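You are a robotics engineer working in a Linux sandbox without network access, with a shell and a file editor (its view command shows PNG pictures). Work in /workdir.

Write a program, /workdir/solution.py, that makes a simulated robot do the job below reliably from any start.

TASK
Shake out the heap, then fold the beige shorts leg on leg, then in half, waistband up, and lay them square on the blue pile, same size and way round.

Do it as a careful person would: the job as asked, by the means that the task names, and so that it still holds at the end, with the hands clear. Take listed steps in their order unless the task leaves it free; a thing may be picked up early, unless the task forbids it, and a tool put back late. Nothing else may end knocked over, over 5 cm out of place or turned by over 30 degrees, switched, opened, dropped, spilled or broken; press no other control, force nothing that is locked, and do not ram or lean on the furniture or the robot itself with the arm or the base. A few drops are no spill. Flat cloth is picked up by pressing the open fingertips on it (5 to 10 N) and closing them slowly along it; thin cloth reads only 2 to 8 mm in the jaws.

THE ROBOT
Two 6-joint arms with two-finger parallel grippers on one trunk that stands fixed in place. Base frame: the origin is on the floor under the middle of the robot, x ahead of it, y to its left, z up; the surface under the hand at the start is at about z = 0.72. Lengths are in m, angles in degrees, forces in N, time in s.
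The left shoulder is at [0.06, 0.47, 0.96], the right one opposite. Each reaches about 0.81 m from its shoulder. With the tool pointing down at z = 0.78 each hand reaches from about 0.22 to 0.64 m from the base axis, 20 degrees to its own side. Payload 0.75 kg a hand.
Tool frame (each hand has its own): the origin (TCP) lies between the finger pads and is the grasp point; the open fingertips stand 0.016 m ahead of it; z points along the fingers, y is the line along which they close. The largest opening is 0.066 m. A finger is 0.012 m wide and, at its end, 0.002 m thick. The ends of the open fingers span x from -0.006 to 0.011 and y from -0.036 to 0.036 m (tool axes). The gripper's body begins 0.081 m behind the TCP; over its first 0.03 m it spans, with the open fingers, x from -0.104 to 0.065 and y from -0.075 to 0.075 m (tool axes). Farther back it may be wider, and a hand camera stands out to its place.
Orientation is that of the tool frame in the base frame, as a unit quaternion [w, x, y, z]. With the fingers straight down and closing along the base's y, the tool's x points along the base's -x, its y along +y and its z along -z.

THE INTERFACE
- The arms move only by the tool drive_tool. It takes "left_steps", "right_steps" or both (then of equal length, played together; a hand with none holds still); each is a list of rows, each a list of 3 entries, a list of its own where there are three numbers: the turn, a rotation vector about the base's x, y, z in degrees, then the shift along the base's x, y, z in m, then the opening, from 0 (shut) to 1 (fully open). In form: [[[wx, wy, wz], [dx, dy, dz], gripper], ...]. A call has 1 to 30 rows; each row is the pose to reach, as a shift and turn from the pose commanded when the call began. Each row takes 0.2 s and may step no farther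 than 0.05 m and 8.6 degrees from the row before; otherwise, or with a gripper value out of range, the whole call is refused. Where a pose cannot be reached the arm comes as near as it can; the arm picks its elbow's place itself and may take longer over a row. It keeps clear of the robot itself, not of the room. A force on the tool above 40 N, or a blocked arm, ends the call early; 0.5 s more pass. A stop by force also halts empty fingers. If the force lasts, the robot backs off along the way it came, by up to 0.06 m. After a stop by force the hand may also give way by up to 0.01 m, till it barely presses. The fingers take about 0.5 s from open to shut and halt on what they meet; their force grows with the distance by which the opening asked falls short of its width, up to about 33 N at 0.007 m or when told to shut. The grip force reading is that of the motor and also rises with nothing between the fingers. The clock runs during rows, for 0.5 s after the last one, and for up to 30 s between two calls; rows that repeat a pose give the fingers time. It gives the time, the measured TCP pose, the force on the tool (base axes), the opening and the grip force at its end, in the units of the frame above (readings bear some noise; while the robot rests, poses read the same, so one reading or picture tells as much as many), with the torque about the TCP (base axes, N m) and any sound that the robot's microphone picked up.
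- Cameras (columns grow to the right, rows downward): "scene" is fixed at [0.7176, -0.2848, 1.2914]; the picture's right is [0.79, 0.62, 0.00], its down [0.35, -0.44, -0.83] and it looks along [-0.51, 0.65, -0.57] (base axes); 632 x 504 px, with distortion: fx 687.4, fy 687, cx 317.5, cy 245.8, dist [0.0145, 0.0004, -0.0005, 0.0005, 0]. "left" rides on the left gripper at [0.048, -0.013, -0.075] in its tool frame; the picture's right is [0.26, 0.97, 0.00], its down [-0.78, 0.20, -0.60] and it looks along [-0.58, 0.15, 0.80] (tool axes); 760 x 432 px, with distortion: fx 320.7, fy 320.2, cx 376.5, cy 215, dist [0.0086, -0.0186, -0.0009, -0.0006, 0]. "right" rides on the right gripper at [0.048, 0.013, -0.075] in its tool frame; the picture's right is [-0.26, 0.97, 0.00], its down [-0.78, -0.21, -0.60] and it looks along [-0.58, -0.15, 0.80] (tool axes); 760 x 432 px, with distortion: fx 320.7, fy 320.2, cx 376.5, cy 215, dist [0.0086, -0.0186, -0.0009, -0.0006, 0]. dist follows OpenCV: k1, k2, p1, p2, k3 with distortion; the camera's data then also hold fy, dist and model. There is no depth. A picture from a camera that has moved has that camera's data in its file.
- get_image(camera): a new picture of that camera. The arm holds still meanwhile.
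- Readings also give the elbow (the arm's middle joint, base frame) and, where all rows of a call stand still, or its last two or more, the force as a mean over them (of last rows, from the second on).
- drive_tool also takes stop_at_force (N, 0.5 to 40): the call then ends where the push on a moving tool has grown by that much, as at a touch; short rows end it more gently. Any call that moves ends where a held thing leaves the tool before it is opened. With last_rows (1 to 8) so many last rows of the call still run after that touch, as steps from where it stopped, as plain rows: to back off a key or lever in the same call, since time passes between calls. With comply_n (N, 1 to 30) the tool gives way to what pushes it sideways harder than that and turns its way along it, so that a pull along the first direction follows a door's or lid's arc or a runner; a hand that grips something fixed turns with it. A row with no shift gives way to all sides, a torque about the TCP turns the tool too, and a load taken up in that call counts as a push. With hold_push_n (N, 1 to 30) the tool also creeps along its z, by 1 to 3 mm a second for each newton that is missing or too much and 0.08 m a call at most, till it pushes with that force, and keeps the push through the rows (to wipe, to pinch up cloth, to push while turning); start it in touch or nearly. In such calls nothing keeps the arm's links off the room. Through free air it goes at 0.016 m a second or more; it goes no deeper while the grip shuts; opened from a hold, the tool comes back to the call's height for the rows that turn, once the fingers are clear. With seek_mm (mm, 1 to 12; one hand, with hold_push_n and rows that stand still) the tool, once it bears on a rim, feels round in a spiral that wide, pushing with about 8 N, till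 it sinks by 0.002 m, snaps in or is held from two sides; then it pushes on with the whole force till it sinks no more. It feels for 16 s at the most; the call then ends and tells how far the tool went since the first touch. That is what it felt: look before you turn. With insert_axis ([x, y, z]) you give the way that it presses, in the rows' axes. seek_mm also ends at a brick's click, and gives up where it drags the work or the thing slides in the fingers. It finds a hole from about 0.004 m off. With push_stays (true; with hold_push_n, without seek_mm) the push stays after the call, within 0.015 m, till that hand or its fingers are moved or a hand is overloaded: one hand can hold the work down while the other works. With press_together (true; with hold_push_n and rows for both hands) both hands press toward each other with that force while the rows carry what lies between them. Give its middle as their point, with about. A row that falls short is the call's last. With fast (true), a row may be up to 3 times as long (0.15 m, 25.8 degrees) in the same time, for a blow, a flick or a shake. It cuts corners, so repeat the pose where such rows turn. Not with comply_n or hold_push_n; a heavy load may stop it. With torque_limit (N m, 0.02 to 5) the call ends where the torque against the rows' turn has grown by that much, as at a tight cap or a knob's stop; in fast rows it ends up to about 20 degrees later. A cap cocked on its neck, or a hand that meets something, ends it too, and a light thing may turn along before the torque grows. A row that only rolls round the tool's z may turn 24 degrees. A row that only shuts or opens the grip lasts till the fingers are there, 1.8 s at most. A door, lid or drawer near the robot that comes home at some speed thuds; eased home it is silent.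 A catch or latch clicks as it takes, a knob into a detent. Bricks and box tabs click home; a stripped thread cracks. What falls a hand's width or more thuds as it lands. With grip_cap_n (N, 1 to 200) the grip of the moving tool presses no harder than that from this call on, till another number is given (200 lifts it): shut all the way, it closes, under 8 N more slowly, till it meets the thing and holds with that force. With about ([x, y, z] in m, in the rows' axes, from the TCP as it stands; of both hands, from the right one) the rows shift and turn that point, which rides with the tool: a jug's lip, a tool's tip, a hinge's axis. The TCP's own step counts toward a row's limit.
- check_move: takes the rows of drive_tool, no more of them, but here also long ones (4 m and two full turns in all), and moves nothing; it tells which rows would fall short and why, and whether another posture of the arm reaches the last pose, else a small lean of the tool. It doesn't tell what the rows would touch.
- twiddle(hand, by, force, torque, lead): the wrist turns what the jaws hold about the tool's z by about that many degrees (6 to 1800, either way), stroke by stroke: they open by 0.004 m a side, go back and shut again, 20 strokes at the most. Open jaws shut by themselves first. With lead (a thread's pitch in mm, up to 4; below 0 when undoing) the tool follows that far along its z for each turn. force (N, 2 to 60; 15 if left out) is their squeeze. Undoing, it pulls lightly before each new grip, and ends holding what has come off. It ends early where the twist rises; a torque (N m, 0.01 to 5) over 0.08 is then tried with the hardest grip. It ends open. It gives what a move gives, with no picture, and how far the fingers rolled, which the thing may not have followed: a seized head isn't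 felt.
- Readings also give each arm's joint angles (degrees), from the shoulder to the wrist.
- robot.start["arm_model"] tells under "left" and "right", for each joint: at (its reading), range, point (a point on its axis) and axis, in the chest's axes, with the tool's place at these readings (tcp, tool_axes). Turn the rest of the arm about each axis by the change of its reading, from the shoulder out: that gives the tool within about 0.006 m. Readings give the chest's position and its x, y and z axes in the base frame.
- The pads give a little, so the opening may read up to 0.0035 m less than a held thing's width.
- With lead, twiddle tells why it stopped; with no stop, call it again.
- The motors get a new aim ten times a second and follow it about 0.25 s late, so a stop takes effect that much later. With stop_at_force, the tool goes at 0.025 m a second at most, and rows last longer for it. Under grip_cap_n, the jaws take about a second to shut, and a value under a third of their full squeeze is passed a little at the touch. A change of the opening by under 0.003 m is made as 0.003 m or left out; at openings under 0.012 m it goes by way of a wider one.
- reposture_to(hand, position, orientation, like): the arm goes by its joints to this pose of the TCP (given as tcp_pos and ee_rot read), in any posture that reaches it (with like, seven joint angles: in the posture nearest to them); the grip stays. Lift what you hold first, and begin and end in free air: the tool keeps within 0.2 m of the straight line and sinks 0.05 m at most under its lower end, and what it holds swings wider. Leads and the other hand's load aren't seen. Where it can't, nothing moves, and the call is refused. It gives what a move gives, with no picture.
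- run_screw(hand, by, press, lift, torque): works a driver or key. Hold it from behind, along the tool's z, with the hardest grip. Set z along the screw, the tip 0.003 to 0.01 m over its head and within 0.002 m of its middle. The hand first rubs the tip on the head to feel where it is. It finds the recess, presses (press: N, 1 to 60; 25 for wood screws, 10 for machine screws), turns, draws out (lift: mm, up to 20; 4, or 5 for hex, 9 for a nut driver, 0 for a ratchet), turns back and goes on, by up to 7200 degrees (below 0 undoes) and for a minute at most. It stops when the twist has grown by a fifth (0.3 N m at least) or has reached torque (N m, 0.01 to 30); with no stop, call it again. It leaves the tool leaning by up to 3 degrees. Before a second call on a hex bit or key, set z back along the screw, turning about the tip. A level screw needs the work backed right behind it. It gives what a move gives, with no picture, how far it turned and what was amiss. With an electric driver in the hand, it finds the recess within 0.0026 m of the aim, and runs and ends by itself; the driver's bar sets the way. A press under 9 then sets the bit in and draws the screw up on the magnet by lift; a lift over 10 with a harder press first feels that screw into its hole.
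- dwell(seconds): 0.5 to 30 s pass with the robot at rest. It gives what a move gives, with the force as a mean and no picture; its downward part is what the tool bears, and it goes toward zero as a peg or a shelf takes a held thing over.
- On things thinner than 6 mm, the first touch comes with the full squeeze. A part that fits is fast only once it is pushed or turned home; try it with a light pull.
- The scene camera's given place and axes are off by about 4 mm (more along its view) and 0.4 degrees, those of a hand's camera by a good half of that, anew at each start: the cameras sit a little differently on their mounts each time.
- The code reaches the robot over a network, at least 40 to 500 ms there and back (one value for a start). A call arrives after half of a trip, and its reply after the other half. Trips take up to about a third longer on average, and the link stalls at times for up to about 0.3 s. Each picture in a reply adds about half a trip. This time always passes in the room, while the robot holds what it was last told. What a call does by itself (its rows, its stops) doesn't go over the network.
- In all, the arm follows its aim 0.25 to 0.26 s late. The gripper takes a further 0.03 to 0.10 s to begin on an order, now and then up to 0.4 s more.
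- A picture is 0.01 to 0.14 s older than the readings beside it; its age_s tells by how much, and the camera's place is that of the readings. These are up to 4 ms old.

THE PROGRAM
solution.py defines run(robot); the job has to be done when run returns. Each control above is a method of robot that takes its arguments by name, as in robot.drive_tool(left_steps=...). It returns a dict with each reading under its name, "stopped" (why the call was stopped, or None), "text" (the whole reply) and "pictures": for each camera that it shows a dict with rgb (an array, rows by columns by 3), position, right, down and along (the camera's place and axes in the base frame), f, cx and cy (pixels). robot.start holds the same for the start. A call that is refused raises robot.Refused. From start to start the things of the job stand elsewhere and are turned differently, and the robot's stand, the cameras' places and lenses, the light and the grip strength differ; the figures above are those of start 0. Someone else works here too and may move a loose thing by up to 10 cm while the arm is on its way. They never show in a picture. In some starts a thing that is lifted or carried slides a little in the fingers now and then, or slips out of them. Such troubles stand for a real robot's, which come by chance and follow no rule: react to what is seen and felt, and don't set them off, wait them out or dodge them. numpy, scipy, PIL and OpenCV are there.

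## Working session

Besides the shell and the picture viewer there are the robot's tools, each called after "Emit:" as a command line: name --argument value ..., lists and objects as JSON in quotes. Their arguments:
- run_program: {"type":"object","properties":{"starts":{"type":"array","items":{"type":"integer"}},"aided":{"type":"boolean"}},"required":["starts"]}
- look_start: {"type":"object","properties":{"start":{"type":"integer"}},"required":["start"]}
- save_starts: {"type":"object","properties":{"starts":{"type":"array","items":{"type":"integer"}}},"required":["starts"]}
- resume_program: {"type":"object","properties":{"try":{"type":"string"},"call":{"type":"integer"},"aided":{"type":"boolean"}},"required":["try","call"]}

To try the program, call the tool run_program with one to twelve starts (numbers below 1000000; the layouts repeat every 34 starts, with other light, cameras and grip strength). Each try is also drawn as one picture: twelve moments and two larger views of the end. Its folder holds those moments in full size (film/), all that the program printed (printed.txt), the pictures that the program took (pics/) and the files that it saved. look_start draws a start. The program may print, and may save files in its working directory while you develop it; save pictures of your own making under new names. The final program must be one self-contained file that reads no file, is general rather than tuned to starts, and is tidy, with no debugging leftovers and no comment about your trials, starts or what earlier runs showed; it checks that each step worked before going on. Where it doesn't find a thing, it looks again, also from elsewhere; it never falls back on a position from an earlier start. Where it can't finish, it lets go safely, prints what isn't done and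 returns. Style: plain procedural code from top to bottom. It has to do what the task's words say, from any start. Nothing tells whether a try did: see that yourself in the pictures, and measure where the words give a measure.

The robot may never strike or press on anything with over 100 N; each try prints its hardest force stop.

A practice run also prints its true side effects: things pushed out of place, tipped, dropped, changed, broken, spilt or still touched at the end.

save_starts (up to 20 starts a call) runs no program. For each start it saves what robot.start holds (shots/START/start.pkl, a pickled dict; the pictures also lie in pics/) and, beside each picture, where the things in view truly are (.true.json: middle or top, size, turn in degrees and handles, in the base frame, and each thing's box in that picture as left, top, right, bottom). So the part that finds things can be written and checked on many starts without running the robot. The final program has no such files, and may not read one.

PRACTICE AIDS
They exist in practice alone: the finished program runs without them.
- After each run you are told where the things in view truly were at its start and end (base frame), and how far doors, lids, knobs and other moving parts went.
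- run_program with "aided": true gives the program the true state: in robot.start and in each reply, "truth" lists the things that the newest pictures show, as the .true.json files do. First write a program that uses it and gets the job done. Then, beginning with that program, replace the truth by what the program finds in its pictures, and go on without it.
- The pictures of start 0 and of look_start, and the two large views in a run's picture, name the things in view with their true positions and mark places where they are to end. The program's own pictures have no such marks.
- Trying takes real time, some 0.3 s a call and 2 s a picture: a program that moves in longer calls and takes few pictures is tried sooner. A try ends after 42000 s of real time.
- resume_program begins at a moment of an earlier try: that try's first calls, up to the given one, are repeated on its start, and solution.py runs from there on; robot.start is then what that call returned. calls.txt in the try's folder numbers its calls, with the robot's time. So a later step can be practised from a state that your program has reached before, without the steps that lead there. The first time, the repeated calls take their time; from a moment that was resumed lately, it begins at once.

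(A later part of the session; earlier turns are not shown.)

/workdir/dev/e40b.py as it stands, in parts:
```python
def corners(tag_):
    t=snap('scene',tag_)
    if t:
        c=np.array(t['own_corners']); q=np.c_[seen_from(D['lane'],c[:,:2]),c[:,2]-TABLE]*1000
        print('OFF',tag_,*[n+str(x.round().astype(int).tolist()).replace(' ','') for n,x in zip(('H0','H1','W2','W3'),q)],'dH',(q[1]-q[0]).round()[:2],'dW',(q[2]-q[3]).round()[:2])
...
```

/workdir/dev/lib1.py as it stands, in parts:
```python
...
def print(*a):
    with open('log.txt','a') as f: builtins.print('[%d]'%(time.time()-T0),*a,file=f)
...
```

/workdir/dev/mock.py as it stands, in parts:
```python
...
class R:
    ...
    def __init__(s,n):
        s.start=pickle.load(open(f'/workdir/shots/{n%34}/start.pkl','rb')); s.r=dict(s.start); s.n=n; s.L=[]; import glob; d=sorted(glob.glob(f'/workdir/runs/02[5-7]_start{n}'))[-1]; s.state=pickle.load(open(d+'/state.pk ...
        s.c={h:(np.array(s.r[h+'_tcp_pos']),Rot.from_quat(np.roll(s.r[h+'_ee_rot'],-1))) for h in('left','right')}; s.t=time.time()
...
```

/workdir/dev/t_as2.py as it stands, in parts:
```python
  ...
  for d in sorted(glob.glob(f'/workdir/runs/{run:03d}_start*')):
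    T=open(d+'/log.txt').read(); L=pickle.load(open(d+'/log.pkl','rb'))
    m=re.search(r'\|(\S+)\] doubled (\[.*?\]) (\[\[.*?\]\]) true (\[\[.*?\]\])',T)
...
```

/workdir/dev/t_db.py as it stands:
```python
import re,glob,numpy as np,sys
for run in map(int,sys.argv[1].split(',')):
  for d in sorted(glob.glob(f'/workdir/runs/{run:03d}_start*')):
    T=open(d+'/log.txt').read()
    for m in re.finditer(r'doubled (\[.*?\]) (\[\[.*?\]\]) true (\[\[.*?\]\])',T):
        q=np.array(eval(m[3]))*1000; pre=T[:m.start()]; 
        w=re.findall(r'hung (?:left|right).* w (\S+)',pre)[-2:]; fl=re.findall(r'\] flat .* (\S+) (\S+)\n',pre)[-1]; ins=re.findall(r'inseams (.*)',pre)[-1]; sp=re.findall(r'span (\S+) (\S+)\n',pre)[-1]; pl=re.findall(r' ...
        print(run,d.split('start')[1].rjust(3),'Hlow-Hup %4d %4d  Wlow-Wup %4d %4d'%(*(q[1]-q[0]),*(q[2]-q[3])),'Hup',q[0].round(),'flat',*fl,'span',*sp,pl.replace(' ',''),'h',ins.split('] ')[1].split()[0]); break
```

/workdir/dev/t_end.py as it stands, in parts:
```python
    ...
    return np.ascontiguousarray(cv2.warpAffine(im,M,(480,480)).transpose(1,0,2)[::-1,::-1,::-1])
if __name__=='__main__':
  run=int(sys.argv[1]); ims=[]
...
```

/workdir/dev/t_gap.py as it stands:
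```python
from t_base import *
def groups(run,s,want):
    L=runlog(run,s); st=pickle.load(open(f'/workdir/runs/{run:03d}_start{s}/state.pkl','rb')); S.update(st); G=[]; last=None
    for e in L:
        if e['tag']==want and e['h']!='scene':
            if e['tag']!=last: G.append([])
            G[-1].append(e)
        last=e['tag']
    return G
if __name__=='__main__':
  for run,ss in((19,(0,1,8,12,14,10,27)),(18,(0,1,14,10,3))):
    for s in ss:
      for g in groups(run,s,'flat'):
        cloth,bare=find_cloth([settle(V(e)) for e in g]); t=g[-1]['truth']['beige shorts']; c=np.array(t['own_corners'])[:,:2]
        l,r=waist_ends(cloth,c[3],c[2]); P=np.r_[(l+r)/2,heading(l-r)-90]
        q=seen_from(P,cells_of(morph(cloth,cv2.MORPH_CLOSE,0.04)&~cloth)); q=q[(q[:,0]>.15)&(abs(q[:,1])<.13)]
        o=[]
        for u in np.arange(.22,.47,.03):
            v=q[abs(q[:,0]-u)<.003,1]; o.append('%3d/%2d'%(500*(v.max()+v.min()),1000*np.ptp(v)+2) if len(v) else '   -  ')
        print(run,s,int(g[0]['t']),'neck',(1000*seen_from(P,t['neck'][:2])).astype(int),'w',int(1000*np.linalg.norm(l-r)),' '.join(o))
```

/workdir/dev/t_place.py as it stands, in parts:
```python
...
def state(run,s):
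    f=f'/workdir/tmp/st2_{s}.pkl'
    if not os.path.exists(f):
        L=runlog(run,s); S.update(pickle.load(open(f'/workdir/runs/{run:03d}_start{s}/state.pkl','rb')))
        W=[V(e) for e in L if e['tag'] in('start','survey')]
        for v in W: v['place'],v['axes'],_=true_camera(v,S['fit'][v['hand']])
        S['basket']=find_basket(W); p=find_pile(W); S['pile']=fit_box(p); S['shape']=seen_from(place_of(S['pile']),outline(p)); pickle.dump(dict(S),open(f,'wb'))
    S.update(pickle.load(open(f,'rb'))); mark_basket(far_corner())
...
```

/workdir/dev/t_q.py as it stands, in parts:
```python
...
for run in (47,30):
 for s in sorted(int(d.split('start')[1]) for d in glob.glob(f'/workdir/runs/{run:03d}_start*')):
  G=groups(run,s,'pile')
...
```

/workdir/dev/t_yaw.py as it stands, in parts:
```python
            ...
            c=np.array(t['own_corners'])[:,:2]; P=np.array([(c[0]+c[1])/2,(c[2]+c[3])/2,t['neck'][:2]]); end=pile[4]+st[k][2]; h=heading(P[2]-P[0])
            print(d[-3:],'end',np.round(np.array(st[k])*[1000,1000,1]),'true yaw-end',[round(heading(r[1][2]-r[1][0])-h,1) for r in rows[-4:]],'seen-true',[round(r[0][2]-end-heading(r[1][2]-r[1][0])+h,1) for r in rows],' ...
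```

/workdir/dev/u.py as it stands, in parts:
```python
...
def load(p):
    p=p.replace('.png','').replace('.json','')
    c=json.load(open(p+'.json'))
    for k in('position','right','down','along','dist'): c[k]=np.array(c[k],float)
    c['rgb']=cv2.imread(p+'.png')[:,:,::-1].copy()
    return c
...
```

Emit:
run_program --starts '[476,477,484,487,489,490,491,492,494,496,497,505]' --aided true

```text
start 476: the program ran to its end; ended at 237 s after 137 calls; force stops 0; side effects: none; picture: runs/049_start476/film.png
truly, at the start (base frame, m): beige shorts middle [0.449, 0.131, 0.753], its own corners (two of the hem, then the upper outer ends) [[0.403, 0.141, 0.721], [0.412, 0.011, 0.721], [0.517, 0.013, 0.726], [0.542, 0.161, 0.722]], the middle of its top edge [0.469, 0.055, 0.721], 18% lying open; folded blue shorts middle [0.417, 0.54, 0.752], turned -75.0 degrees; folded blue shorts middle [0.42, 0.548, 0.736], turned -77.0 degrees; pile board middle [0.419, 0.547, 0.724], turned -76.0 degrees
truly, at the end (base frame, m): beige shorts middle [0.391, 0.561, 0.771], its own corners (two of the hem, then the upper outer ends) [[0.468, 0.388, 0.769], [0.494, 0.412, 0.777], [0.534, 0.539, 0.774], [0.524, 0.543, 0.784]], the middle of its top edge [0.506, 0.708, 0.767], 30% lying open; folded blue shorts middle [0.416, 0.541, 0.752], turned -74.0 degrees; folded blue shorts middle [0.42, 0.548, 0.736], turned -77.0 degrees; pile board middle [0.419, 0.547, 0.724], turned -76.0 degrees; work basket middle [0.554, -0.251, 0.765], turned -9.0 degrees

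start 477: the program ran to its end; ended at 261 s after 137 calls; force stops 0; side effects: none; picture: runs/049_start477/film.png
truly, at the start (base frame, m): beige shorts middle [0.411, 0.089, 0.753], its own corners (two of the hem, then the upper outer ends) [[0.457, 0.079, 0.721], [0.448, 0.209, 0.721], [0.343, 0.207, 0.726], [0.318, 0.059, 0.722]], the middle of its top edge [0.391, 0.165, 0.721], 18% lying open; folded blue shorts middle [0.401, 0.532, 0.752], turned -90.0 degrees; pile board middle [0.405, 0.537, 0.724], turned -92.0 degrees
truly, at the end (base frame, m): beige shorts middle [0.393, 0.55, 0.77], its own corners (two of the hem, then the upper outer ends) [[0.466, 0.395, 0.763], [0.481, 0.41, 0.779], [0.547, 0.513, 0.773], [0.521, 0.499, 0.784]], the middle of its top edge [0.536, 0.674, 0.787], 30% lying open; folded blue shorts middle [0.401, 0.533, 0.752], turned -90.0 degrees; pile board middle [0.405, 0.537, 0.724], turned -91.0 degrees

start 484: the program ran to its end; ended at 353 s after 178 calls; force stops 0; side effects: none; picture: runs/049_start484/film.png
truly, at the start (base frame, m): beige shorts middle [0.449, 0.081, 0.753], its own corners (two of the hem, then the upper outer ends) [[0.403, 0.091, 0.721], [0.412, -0.038, 0.721], [0.517, -0.037, 0.726], [0.542, 0.111, 0.722]], the middle of its top edge [0.469, 0.005, 0.721], 18% lying open; folded blue shorts middle [0.39, 0.533, 0.752], turned -85.0 degrees; pile board middle [0.394, 0.539, 0.724], turned -87.0 degrees; folded blue shorts middle [0.396, 0.54, 0.736], turned -88.0 degrees; work basket middle [0.58, -0.293, 0.765], turned 5.0 degrees
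truly, at the end (base frame, m): beige shorts middle [0.37, 0.552, 0.77], its own corners (two of the hem, then the upper outer ends) [[0.435, 0.4, 0.773], [0.453, 0.418, 0.784], [0.516, 0.507, 0.776], [0.507, 0.511, 0.789]], the middle of its top edge [0.506, 0.686, 0.78], 30% lying open; folded blue shorts middle [0.39, 0.534, 0.752], turned -85.0 degrees; folded blue shorts middle [0.395, 0.54, 0.736], turned -88.0 degrees; pile board middle [0.394, 0.539, 0.724], turned -87.0 degrees; work basket middle [0.58, -0.291, 0.765], turned 6.0 degrees

start 487: the program ran to its end; ended at 346 s after 164 calls; force stops 0; side effects: none; picture: runs/049_start487/film.png
truly, at the start (base frame, m): beige shorts middle [0.449, 0.131, 0.753], its own corners (two of the hem, then the upper outer ends) [[0.403, 0.141, 0.721], [0.412, 0.012, 0.721], [0.517, 0.013, 0.726], [0.542, 0.161, 0.722]], the middle of its top edge [0.469, 0.055, 0.721], 18% lying open; folded blue shorts middle [0.388, 0.518, 0.752], turned -90.0 degrees; folded blue shorts middle [0.393, 0.524, 0.736], turned -93.0 degrees; pile board middle [0.392, 0.523, 0.724], turned -91.0 degrees
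truly, at the end (base frame, m): beige shorts middle [0.369, 0.542, 0.77], its own corners (two of the hem, then the upper outer ends) [[0.375, 0.348, 0.752], [0.412, 0.353, 0.77], [0.513, 0.491, 0.776], [0.494, 0.5, 0.79]], the middle of its top edge [0.527, 0.654, 0.766], 31% lying open; folded blue shorts middle [0.387, 0.518, 0.752], turned -90.0 degrees; folded blue shorts middle [0.393, 0.524, 0.736], turned -93.0 degrees; pile board middle [0.392, 0.523, 0.724], turned -91.0 degrees

start 489: the program ran to its end; ended at 266 s after 144 calls; force stops 0; side effects: none; picture: runs/049_start489/film.png
truly, at the start (base frame, m): beige shorts middle [0.511, 0.089, 0.753], its own corners (two of the hem, then the upper outer ends) [[0.557, 0.079, 0.721], [0.548, 0.209, 0.721], [0.443, 0.207, 0.726], [0.418, 0.059, 0.722]], the middle of its top edge [0.491, 0.165, 0.721], 18% lying open; folded blue shorts middle [0.493, 0.537, 0.752], turned -90.0 degrees; folded blue shorts middle [0.498, 0.543, 0.736], turned -92.0 degrees; pile board middle [0.497, 0.543, 0.724], turned -91.0 degrees; work basket middle [0.63, -0.217, 0.765], turned -4.0 degrees
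truly, at the end (base frame, m): beige shorts middle [0.487, 0.55, 0.771], its own corners (two of the hem, then the upper outer ends) [[0.53, 0.375, 0.76], [0.566, 0.383, 0.769], [0.648, 0.505, 0.771], [0.62, 0.524, 0.789]], the middle of its top edge [0.632, 0.68, 0.766], 31% lying open; folded blue shorts middle [0.492, 0.538, 0.752], turned -90.0 degrees; folded blue shorts middle [0.498, 0.544, 0.736], turned -92.0 degrees; pile board middle [0.497, 0.543, 0.724], turned -91.0 degrees

start 490: the program ran to its end; ended at 364 s after 175 calls; force stops 0; side effects: none; picture: runs/049_start490/film.png
truly, at the start (base frame, m): beige shorts middle [0.461, 0.089, 0.753], its own corners (two of the hem, then the upper outer ends) [[0.507, 0.079, 0.721], [0.498, 0.209, 0.721], [0.393, 0.207, 0.726], [0.368, 0.059, 0.722]], the middle of its top edge [0.441, 0.165, 0.721], 18% lying open; folded blue shorts middle [0.412, 0.513, 0.752], turned -83.0 degrees; folded blue shorts middle [0.416, 0.519, 0.736], turned -86.0 degrees; pile board middle [0.415, 0.518, 0.724], turned -84.0 degrees; work basket middle [0.661, -0.248, 0.765], turned 10.0 degrees
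truly, at the end (base frame, m): beige shorts middle [0.392, 0.529, 0.772], its own corners (two of the hem, then the upper outer ends) [[0.442, 0.35, 0.763], [0.494, 0.364, 0.767], [0.536, 0.497, 0.776], [0.524, 0.492, 0.796]], the middle of its top edge [0.531, 0.668, 0.776], 32% lying open; folded blue shorts middle [0.409, 0.515, 0.752], turned -83.0 degrees; folded blue shorts middle [0.416, 0.52, 0.736], turned -86.0 degrees; pile board middle [0.415, 0.519, 0.724], turned -84.0 degrees

start 491: the program ran to its end; ended at 265 s after 137 calls; force stops 0; side effects: none; picture: runs/049_start491/film.png
truly, at the start (base frame, m): beige shorts middle [0.461, 0.089, 0.753], its own corners (two of the hem, then the upper outer ends) [[0.507, 0.079, 0.721], [0.498, 0.209, 0.721], [0.393, 0.207, 0.726], [0.368, 0.059, 0.722]], the middle of its top edge [0.441, 0.165, 0.721], 18% lying open; folded blue shorts middle [0.458, 0.563, 0.752], turned -69.0 degrees; pile board middle [0.46, 0.57, 0.724], turned -70.0 degrees; work basket middle [0.56, -0.239, 0.765], turned 9.0 degrees
truly, at the end (base frame, m): beige shorts middle [0.436, 0.576, 0.77], its own corners (two of the hem, then the upper outer ends) [[0.527, 0.409, 0.758], [0.567, 0.454, 0.771], [0.591, 0.576, 0.77], [0.583, 0.587, 0.787]], the middle of its top edge [0.532, 0.755, 0.768], 32% lying open; folded blue shorts middle [0.457, 0.564, 0.752], turned -69.0 degrees; pile board middle [0.459, 0.57, 0.724], turned -70.0 degrees; work basket middle [0.567, -0.236, 0.765], turned 8.0 degrees

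start 492: the program ran to its end; ended at 269 s after 150 calls; force stops 0; side effects: none; picture: runs/049_start492/film.png
truly, at the start (base frame, m): beige shorts middle [0.511, 0.089, 0.753], its own corners (two of the hem, then the upper outer ends) [[0.557, 0.079, 0.721], [0.548, 0.209, 0.721], [0.443, 0.207, 0.726], [0.418, 0.059, 0.722]], the middle of its top edge [0.491, 0.165, 0.721], 18% lying open
truly, at the end (base frame, m): beige shorts middle [0.478, 0.573, 0.772], its own corners (two of the hem, then the upper outer ends) [[0.576, 0.421, 0.764], [0.59, 0.427, 0.765], [0.629, 0.554, 0.772], [0.608, 0.562, 0.795]], the middle of its top edge [0.586, 0.728, 0.772], 30% lying open; folded blue shorts middle [0.488, 0.568, 0.752], turned -77.0 degrees; folded blue shorts middle [0.492, 0.575, 0.736], turned -79.0 degrees; pile board middle [0.491, 0.573, 0.724], turned -78.0 degrees

start 494: the program ran to its end; ended at 331 s after 151 calls; force stops 0; side effects: none; picture: runs/049_start494/film.png
truly, at the start (base frame, m): beige shorts middle [0.461, 0.04, 0.753], its own corners (two of the hem, then the upper outer ends) [[0.507, 0.029, 0.721], [0.498, 0.159, 0.721], [0.393, 0.158, 0.726], [0.368, 0.009, 0.722]], the middle of its top edge [0.441, 0.115, 0.721], 18% lying open; work basket middle [0.591, -0.278, 0.765], turned 29.0 degrees; folded blue shorts middle [0.461, 0.508, 0.752], turned -84.0 degrees; pile board middle [0.465, 0.513, 0.724], turned -85.0 degrees; folded blue shorts middle [0.466, 0.514, 0.736], turned -86.0 degrees
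truly, at the end (base frame, m): beige shorts middle [0.426, 0.533, 0.771], its own corners (two of the hem, then the upper outer ends) [[0.463, 0.337, 0.756], [0.508, 0.39, 0.765], [0.555, 0.487, 0.765], [0.539, 0.485, 0.812]], the middle of its top edge [0.568, 0.651, 0.796], 32% lying open; folded blue shorts middle [0.461, 0.508, 0.752], turned -84.0 degrees; folded blue shorts middle [0.466, 0.515, 0.736], turned -86.0 degrees; pile board middle [0.465, 0.513, 0.724], turned -85.0 degrees; work basket middle [0.587, -0.276, 0.765], turned 28.0 degrees
Not done: the folded shorts lie 4.9 cm off the pile.

start 496: the program ran to its end; ended at 296 s after 167 calls; force stops 0; side effects: none; picture: runs/049_start496/film.png
truly, at the start (base frame, m): beige shorts middle [0.449, 0.181, 0.753], its own corners (two of the hem, then the upper outer ends) [[0.403, 0.191, 0.721], [0.412, 0.061, 0.721], [0.517, 0.063, 0.726], [0.542, 0.211, 0.722]], the middle of its top edge [0.469, 0.105, 0.721], 18% lying open; folded blue shorts middle [0.433, 0.578, 0.752], turned -85.0 degrees; folded blue shorts middle [0.438, 0.585, 0.736], turned -88.0 degrees; pile board middle [0.436, 0.584, 0.724], turned -87.0 degrees; work basket middle [0.646, -0.186, 0.765], turned 12.0 degrees
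truly, at the end (base frame, m): beige shorts middle [0.415, 0.591, 0.771], its own corners (two of the hem, then the upper outer ends) [[0.465, 0.412, 0.755], [0.494, 0.457, 0.769], [0.57, 0.552, 0.77], [0.539, 0.552, 0.799]], the middle of its top edge [0.548, 0.723, 0.782], 30% lying open; folded blue shorts middle [0.432, 0.579, 0.752], turned -85.0 degrees; folded blue shorts middle [0.438, 0.585, 0.736], turned -88.0 degrees; pile board middle [0.436, 0.584, 0.724], turned -87.0 degrees

start 497: the program ran to its end; ended at 326 s after 189 calls; force stops 0; side effects: none; picture: runs/049_start497/film.png
truly, at the start (base frame, m): beige shorts middle [0.399, 0.181, 0.753], its own corners (two of the hem, then the upper outer ends) [[0.353, 0.191, 0.721], [0.362, 0.061, 0.721], [0.467, 0.063, 0.726], [0.492, 0.211, 0.722]], the middle of its top edge [0.419, 0.105, 0.721], 18% lying open; work basket middle [0.529, -0.188, 0.765], turned 8.0 degrees; folded blue shorts middle [0.408, 0.643, 0.752], turned -92.0 degrees; folded blue shorts middle [0.414, 0.649, 0.736], turned -95.0 degrees; pile board middle [0.412, 0.649, 0.724], turned -94.0 degrees
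truly, at the end (base frame, m): beige shorts middle [0.41, 0.655, 0.772], its own corners (two of the hem, then the upper outer ends) [[0.441, 0.471, 0.756], [0.477, 0.491, 0.772], [0.554, 0.619, 0.777], [0.546, 0.617, 0.791]], the middle of its top edge [0.555, 0.783, 0.77], 31% lying open; folded blue shorts middle [0.408, 0.644, 0.752], turned -92.0 degrees; folded blue shorts middle [0.414, 0.649, 0.736], turned -95.0 degrees; pile board middle [0.412, 0.649, 0.724], turned -94.0 degrees
Not done: the shorts lie on the pile, but they stick out over its edge.

start 505: the program ran to its end; ended at 293 s after 139 calls; force stops 0; side effects: none; picture: runs/049_start505/film.png
truly, at the start (base frame, m): beige shorts middle [0.449, 0.181, 0.753], its own corners (two of the hem, then the upper outer ends) [[0.403, 0.191, 0.721], [0.412, 0.061, 0.721], [0.517, 0.063, 0.726], [0.542, 0.211, 0.722]], the middle of its top edge [0.469, 0.105, 0.721], 18% lying open; work basket middle [0.556, -0.197, 0.765], turned 5.0 degrees; folded blue shorts middle [0.457, 0.618, 0.752], turned -70.0 degrees; folded blue shorts middle [0.46, 0.626, 0.736], turned -73.0 degrees; pile board middle [0.459, 0.625, 0.724], turned -71.0 degrees
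truly, at the end (base frame, m): beige shorts middle [0.438, 0.629, 0.772], its own corners (two of the hem, then the upper outer ends) [[0.524, 0.457, 0.745], [0.549, 0.48, 0.765], [0.601, 0.651, 0.767], [0.575, 0.631, 0.787]], the middle of its top edge [0.517, 0.809, 0.777], 32% lying open; folded blue shorts middle [0.456, 0.619, 0.752], turned -70.0 degrees; folded blue shorts middle [0.46, 0.626, 0.736], turned -73.0 degrees; pile board middle [0.459, 0.625, 0.724], turned -71.0 degrees
```

```bash
cd /workdir/dev; python3 t_fin.py 49 | cut -c4-140; python3 t_db.py 49 | cut -c4-70;  python3 t_end.py 49 all 4 420; cd ../runs; grep -E "\] (PASS|RESULT|REGRIP|stacked|misfit|folded|layers|no tool|STOPPED|towed)" 049_start494/log.txt | cut -c1-150 | tail -n +3 | head -22
```

```text
476 yaw  16 n,r,f,l [10,-8,-4,9]      turn-13 own [-5,2,-5]     tows 1 H [[8,-161],[39,-146]] W [[113,-34],[104,-28]] open 0.3
477 yaw   0 n,r,f,l [-13,-8,-1,-13]   turn -5 own [-2,-4,0]     tows 1 H [[65,-138],[80,-123]] W [[146,-20],[120,-34]] open 0.3
484 yaw   5 n,r,f,l [2,-18,-6,-6]     turn -9 own [-8,-3,-2]    tows 1 H [[33,-137],[53,-121]] W [[123,-38],[115,-33]] open 0.3
487 yaw   0 n,r,f,l [24,7,-2,4]       turn-14 own [-7,1,-6]     tows 1 H [[-13,-170],[24,-165]] W [[125,-27],[106,-18]] open 0.31
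489 yaw   0 n,r,f,l [-20,-3,-3,-9]    turn -3 own [4,-6,0]      tows 1 H [[38,-163],[74,-155]] W [[156,-33],[128,-14]] open 0.31
490 yaw   7 n,r,f,l [2,2,1,-4]        turn -9 own [-6,-4,-2]    tows 1 H [[13,-168],[66,-160]] W [[124,-33],[111,-37]] open 0.32
491 yaw  21 n,r,f,l [2,-16,-1,-1]     turn -7 own [-6,-5,-1]    tows 1 H [[10,-170],[63,-142]] W [[129,-37],[126,-24]] open 0.32
492 yaw  13 n,r,f,l [-11,2,-8,-24]    turn -7 own [4,-7,0]      tows 1 H [[53,-163],[68,-160]] W [[134,-45],[116,-33]] open 0.3
494 yaw   6 n,r,f,l [38,21,-10,17]    turn-21 own [-24,4,-9]    tows 1 H [[-16,-170],[34,-122]] W [[91,-31],[75,-31]] open 0.32
496 yaw   5 n,r,f,l [3,16,-8,-7]      turn-12 own [-7,-5,-3]    tows 1 H [[18,-168],[51,-126]] W [[135,-38],[104,-35]] open 0.3
497 yaw  -2 n,r,f,l [-16,-1,2,-13]    turn -6 own [4,-5,-1]     tows 2 H [[39,-172],[74,-150]] W [[147,-20],[139,-22]] open 0.31
505 yaw  20 n,r,f,l [2,11,-13,-4]     turn-10 own [1,-4,-1]     tows 1 H [[8,-175],[39,-162]] W [[146,-19],[115,-29]] open 0.32
,f,l,turn,own x y t
n [-0.5  1.7 -2.6 -5.8 -9.4 -4.1 -3.  -2.6]
 deg [ 0.3 -0.2 -0.2  0.2 -0.1 -0.  -0.   0. ]
[15.7 11.5  3.9 10.2  4.5  7.3  3.5  2.8] 12
476 Hlow-Hup   -8  -29  Wlow-Wup   -6    4 Hup [216. 266.] flat 0.3
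477 Hlow-Hup  -13  -10  Wlow-Wup  -13   -4 Hup [233. 243.] flat 0.3
484 Hlow-Hup  -10  -47  Wlow-Wup   -2  -11 Hup [219. 260.] flat 0.3
487 Hlow-Hup   31  -21  Wlow-Wup  -12    8 Hup [191. 293.] flat 0.3
489 Hlow-Hup    9   10  Wlow-Wup    3   -4 Hup [219. 263.] flat 0.3
490 Hlow-Hup   19   -8  Wlow-Wup    9  -20 Hup [211. 278.] flat 0.3
491 Hlow-Hup   14  -24  Wlow-Wup   15    2 Hup [206. 281.] flat 0.3
492 Hlow-Hup    7   -2  Wlow-Wup    6   -4 Hup [217. 267.] flat 0.3
494 Hlow-Hup    4  -48  Wlow-Wup    0  -41 Hup [224. 259.] flat 0.3
496 Hlow-Hup  -12  -28  Wlow-Wup  -15   -7 Hup [232. 278.] flat 0.3
497 Hlow-Hup    5  -18  Wlow-Wup    5  -10 Hup [209. 265.] flat 0.3
505 Hlow-Hup  -14   -7  Wlow-Wup  -10  -23 Hup [219. 280.] flat 0.3
[1610|211.8] misfit 0.011
[1717|229.7] STOPPED stopped in row 4 (left hand): the held thing left the tool; the commanded pose is now the measured one  [5, 6]
[2006|255.2] layers True [7.8, 7.2]
[2244|271.7] folded [0.45, 0.154, -43.0] grip [-0.084, 0.099] [0.023000000044703484, 0.017000000923871994]
[2311|279.2] towed 0.0 aim [0.561, 0.353, -67.601] hand [0.561, 0.35, 0.799] seen [0.487, 0.257, -76.601] grip [-0.074, 0.093]
[2335|282.1] towed 0.0 aim [0.59, 0.434, -62.87] hand [0.592, 0.428, 0.797] seen [0.537, 0.315, -63.87] grip [-0.078, 0.1]
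[2360|284.5] towed 0.0 aim [0.556, 0.508, -41.488] hand [0.556, 0.506, 0.79] seen [0.541, 0.375, -42.488] grip [-0.078, 0.107]
[2383|287.0] towed 0.001 aim [0.502, 0.558, -23.13] hand [0.504, 0.559, 0.792] seen [0.521, 0.433, -29.13] grip [-0.076, 0.102]
[2406|289.4] towed 0.003 aim [0.454, 0.595, -13.654] hand [0.455, 0.595, 0.795] seen [0.492, 0.48, -21.654] grip [-0.077, 0.094]
[2426|291.6] towed 0.021 aim [0.401, 0.612, -5.766] hand [0.402, 0.613, 0.798] seen [0.474, 0.504, -6.766] grip [-0.084, 0.099]
[2445|293.9] towed 0.018 aim [0.364, 0.615, 3.645] hand [0.363, 0.614, 0.8] seen [0.455, 0.514, 3.645] grip [-0.086, 0.105]
[2483|305.1] stacked [-0.024, 0.002, -9.348] 0.049 [0.461, 0.508, 0.752]
[2483|305.1] RESULT the folded shorts lie 4.9 cm off the pile
```

View /workdir/tmp/a.png

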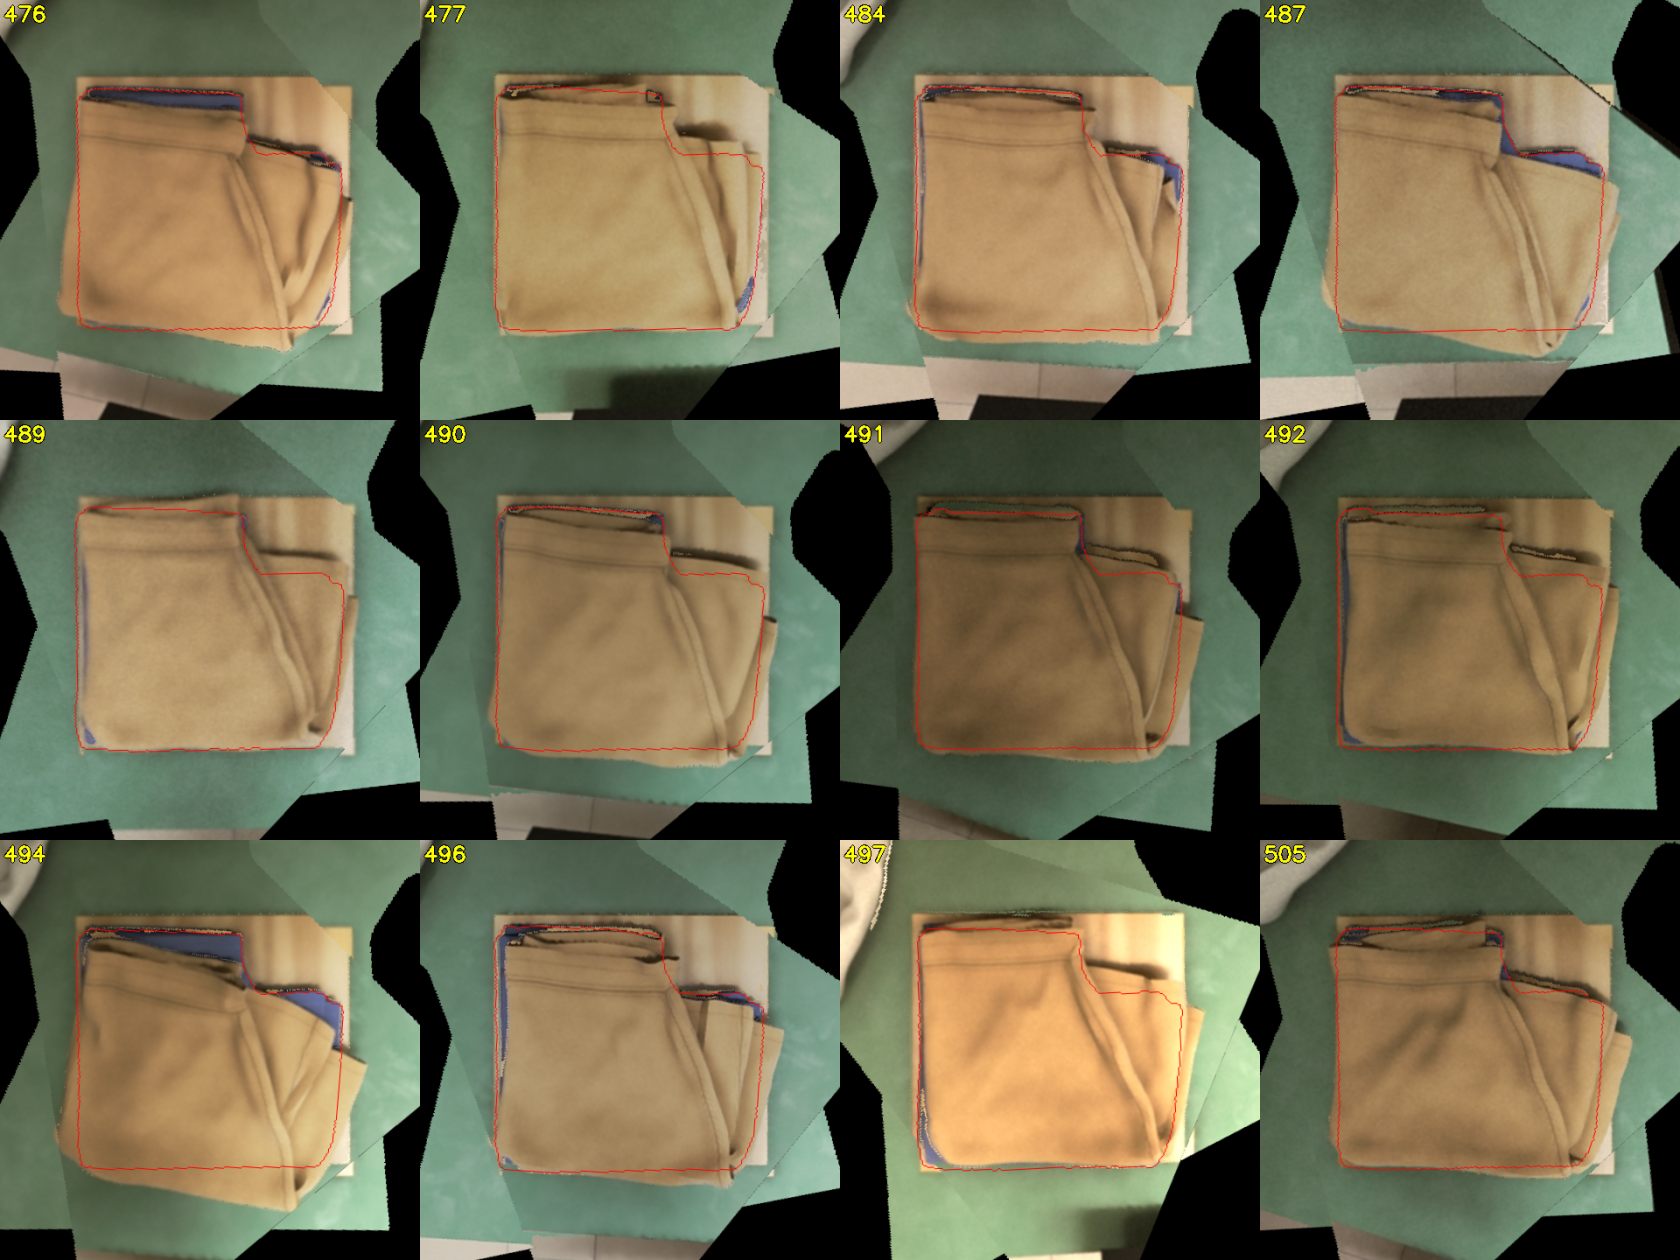

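```bash
cd /workdir/dev; cat > t_tr.py <<'EOF'
"""t_tr.py RUNS [v]: tow tracking against the truth, referred to the program's last view"""
import re,glob,sys,pickle,numpy as np
def rot(a): a=np.radians(a); return np.array([[np.cos(a),np.sin(a)],[-np.sin(a),np.cos(a)]])
def pts(t): c=np.array(t['own_corners'])[:,:2]; return np.array([c[0],c[1],c[2],c[3],t['neck'][:2]])
def fit(A,B):
    a,b=A-A.mean(0),B-B.mean(0); th=np.degrees(np.arctan2((a[:,0]*b[:,1]-a[:,1]*b[:,0]).sum(),(a*b).sum())); return np.r_[B.mean(0)-A.mean(0)@rot(th),th]
def tows(run):
  for d in sorted(glob.glob(f'/workdir/runs/{run:03d}_start*')):
    T=open(d+'/log.txt').read(); L=pickle.load(open(d+'/log.pkl','rb')); pile=pickle.load(open(d+'/state.pkl','rb'))['pile'][[0,1,4]]
    tw=[(float(m[1]),float(m[2]),*[np.array(eval(x)) for x in m.groups()[2:]]) for m in re.finditer(r'\|(\S+)\] towed (\S+) aim (\[.*?\]) hand (\[.*?\]) seen (\[.*?\])',T)]
    st=[(float(m[1]),np.array(eval(m[2]))) for m in re.finditer(r'\|(\S+)\] stacked (\[.*?\])',T)]
    if not tw: continue
    te,e=[x for x in st if x[0]>tw[0][0]][0]; tw=[x for x in tw if x[0]<te]; near=lambda t:min(L,key=lambda r:abs(r['t']-t))
    end=pile+e; body=(pts(near(te)['truth']['beige shorts'])-end[:2])@rot(end[2]).T
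    fo=[r for r in L if r['t']<tw[0][0]-.5 and r['tag'] in('folded','end')][-1]
    yield dict(s=int(d.split('start')[1]),run=run,pile=pile,end=end,start=fit(body,pts(fo['truth']['beige shorts'])),regrip='REGRIP' in T,steps=[dict(t=x[0],miss=x[1],aim=x[2],hand=x[3],seen=x[4],true=fit(body,pts(near(x[0])['truth']['beige shorts']))) for x in tw],h0=fo)
if __name__=='__main__':
  E=[]
  for run in map(int,sys.argv[1].split(',')):
    for w in tows(run):
        R=rot(w['pile'][2]).T; f=lambda d:np.r_[d[:2]@R*1000,d[2]]; I=lambda x:str(np.round(x).astype(int).tolist()).replace(' ','')
        S_=w['steps']; last=S_[-1]
        print(w['s'],'R' if w['regrip'] else ' ','head',I([w['start'][2]-w['pile'][2]]+[x['true'][2]-w['pile'][2] for x in S_]).ljust(36),'seen-true',I([x['seen'][2]-x['true'][2] for x in S_]).ljust(24),'xy',I(f(last['seen']-last['true'])[:2]).ljust(9),'settle',I(f(w['end']-last['true'])).ljust(12),'end',I(f(w['end']-w['pile'])))
        E.append(np.r_[f(last['seen']-last['true']),f(w['end']-last['true']),f(w['end']-w['pile']),f(last['seen']-w['pile'])])
  E=np.array(E); np.set_printoptions(precision=1,suppress=True,linewidth=150); print('seen-true | settle | end | last seen'); print(np.median(E,0)); print(E.std(0))
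EOF
python3 t_tr.py 47,49
```

```text
445   head [-33,-78,-77,-49,-26,-7,-2,2]        seen-true [-2,-5,-7,-7,-10,-6,-5]  xy [1,7]     settle [1,1,0]      end [3,-5,2]
446 R head [-26,-58,-57,-40,-21,-8,-1,1]        seen-true [4,-1,-2,-3,-4,-3,0]     xy [8,7]     settle [0,1,0]      end [-2,-4,1]
447 R head [4,-29,-46,-41,-25,-11,-7,-2]        seen-true [9,7,6,4,1,2,1]          xy [4,3]     settle [1,0,0]      end [0,7,-2]
448 R head [-87,-84,-60,-34,-14,1,6,5]          seen-true [3,-5,-5,-4,-1,-1,-4]    xy [-18,9]   settle [0,0,0]      end [18,-5,5]
449 R head [-47,-76,-64,-39,-17,0,-2,0]         seen-true [4,0,-1,-1,-3,-1,0]      xy [3,6]     settle [0,0,0]      end [2,-4,0]
451   head [-21,-60,-62,-44,-24,-9,-5,0]        seen-true [1,-1,-1,-1,-3,-1,1]     xy [5,10]    settle [0,0,0]      end [0,-4,0]
452   head [-20,-52,-52,-36,-21,-8,-5,1]        seen-true [3,1,-2,-4,-7,-3,-2]     xy [2,10]    settle [0,0,0]      end [-4,-6,1]
454   head [-2,-28,-36,-31,-21,-9,-1,0]         seen-true [-1,-3,-5,-5,-3,-3,0]    xy [5,11]    settle [0,0,0]      end [5,-3,0]
459   head [2,-28,-35,-30,-18,-9,-2,1]          seen-true [1,0,-2,-4,-4,-3,-1]     xy [8,10]    settle [-1,1,0]     end [-1,-1,2]
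461   head [-26,-55,-56,-41,-26,-17,-8,-2]      seen-true [3,2,-1,-2,-3,-2,2]      xy [9,9]     settle [0,0,0]      end [-9,-4,-3]
464   head [-28,-69,-72,-48,-27,-12,-5,0]       seen-true [1,0,-2,-3,-4,-2,-1]     xy [-1,7]    settle [0,1,0]      end [3,-7,0]
476   head [-56,-80,-66,-47,-31,-19,-12,-5]     seen-true [6,3,3,-2,-4,1,2]        xy [-2,4]    settle [0,0,0]      end [-5,2,-5]
477   head [-31,-65,-61,-42,-24,-10,-6,0]       seen-true [5,4,0,-2,-5,-2,-1]      xy [1,6]     settle [0,0,0]      end [-2,-4,0]
484   head [-37,-66,-63,-46,-27,-14,-8,-2]      seen-true [4,5,3,1,-1,0,1]         xy [5,7]     settle [0,0,0]      end [-8,-4,-2]
487   head [-22,-48,-49,-40,-29,-21,-13,-6]     seen-true [5,5,4,0,-2,3,4]         xy [2,5]     settle [0,0,0]      end [-7,1,-6]
489   head [-49,-83,-69,-43,-22,-6,-6,0]        seen-true [4,3,1,-1,-4,-3,-1]      xy [-3,6]    settle [1,0,0]      end [4,-6,0]
490   head [-37,-65,-58,-37,-20,-8,-9,-2]       seen-true [7,6,3,3,-2,1,1]         xy [3,6]     settle [1,0,0]      end [-6,-4,-2]
491   head [-63,-93,-75,-48,-27,-13,-9,-1]      seen-true [3,1,0,-2,-5,-1,-1]      xy [-1,7]    settle [0,0,0]      end [-6,-5,-1]
492   head [-65,-100,-79,-49,-25,-8,-7,0]       seen-true [3,0,1,0,-4,-1,-1]       xy [-2,8]    settle [1,0,0]      end [4,-7,0]
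494   head [-53,-89,-75,-54,-38,-29,-19,-10]    seen-true [7,6,7,4,2,7,9]          xy [14,1]    settle [-1,0,1]     end [-24,4,-9]
496   head [-47,-77,-66,-46,-28,-15,-8,-3]      seen-true [2,1,-1,-1,0,2,1]        xy [4,6]     settle [0,0,0]      end [-6,-6,-3]
497 R head [-38,-64,-61,-39,-19,-3,-4,0]        seen-true [4,2,0,-1,-4,-2,0]       xy [-1,7]    settle [0,1,0]      end [4,-5,-1]
505   head [-61,-85,-68,-46,-26,-12,-9,-1]      seen-true [3,-1,0,-1,-3,0,2]       xy [-2,9]    settle [0,0,0]      end [1,-4,-1]
seen-true | settle | end | last seen
[ 2.   6.8 -0.   0.2  0.2 -0.1 -0.8 -4.4 -0.2 -0.2  2.6 -0.9]
[6.  2.2 2.6 0.5 0.4 0.2 7.5 3.4 2.9 4.7 2.7 1.1]
```

```bash
cd /workdir; ls; ls dev | head -100; wc -l dev/a_arm.py dev/b_see.py dev/c_find.py dev/d_job.py; cat dev/clean.sh dev/build.sh
```

```text
__pycache__
dev
mont.py
pics
runs
shots
solution.py
start0
tmp
a_arm.py
a_arm_018.py
a_arm_019.py
a_arm_020.py
a_arm_021.py
a_arm_022.py
a_arm_023.py
a_arm_025.py
a_arm_026.py
a_arm_027.py
a_arm_028.py
a_arm_029.py
a_arm_030.py
a_arm_031.py
a_arm_034.py
a_arm_035.py
a_arm_047.py
a_arm_old.py
b_see.py
b_see_025.py
b_see_026.py
b_see_027.py
b_see_028.py
b_see_029.py
b_see_030.py
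b_see_031.py
b_see_034.py
b_see_035.py
b_see_047.py
brief.py
build.sh
c_find.py
c_find_019.py
c_find_020.py
c_find_021.py
c_find_022.py
c_find_023.py
c_find_025.py
c_find_026.py
c_find_027.py
c_find_028.py
c_find_029.py
c_find_030.py
c_find_031.py
c_find_034.py
c_find_035.py
c_find_047.py
cal.py
chain.py
clean.sh
clean_035.py
d_job.py
d_job_012.py
d_job_014.py
d_job_017.py
d_job_018.py
d_job_019.py
d_job_020.py
d_job_021.py
d_job_022.py
d_job_023.py
d_job_024.py
d_job_025.py
d_job_026.py
d_job_027.py
d_job_028.py
d_job_029.py
d_job_030.py
d_job_031.py
d_job_034.py
d_job_035.py
d_job_047.py
devlib.py
e1.py
e10.py
e11.py
e12.py
e13.py
e14.py
e15.py
e16.py
e17.py
e18.py
e19.py
e2.py
e20.py
e21.py
e22.py
e23.py
e24.py
e25.py
e26.py
e27.py
e28.py
e3.py
e33.py
e34.py
e35.py
e36.py
e36b.py
  260 dev/a_arm.py
  276 dev/b_see.py
  189 dev/c_find.py
  855 dev/d_job.py
 1580 total
#!/bin/bash
cd /workdir; cat dev/a_arm.py dev/b_see.py dev/c_find.py dev/d_job.py | grep -v '# DEV$' > ${1:-solution.py}; python3 -m py_compile ${1:-solution.py}
#!/bin/bash
cd /workdir; cat dev/a_arm.py dev/b_see.py dev/c_find.py dev/d_job.py dev/devlib.py dev/$1.py > solution.py; python3 -m py_compile solution.py
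```

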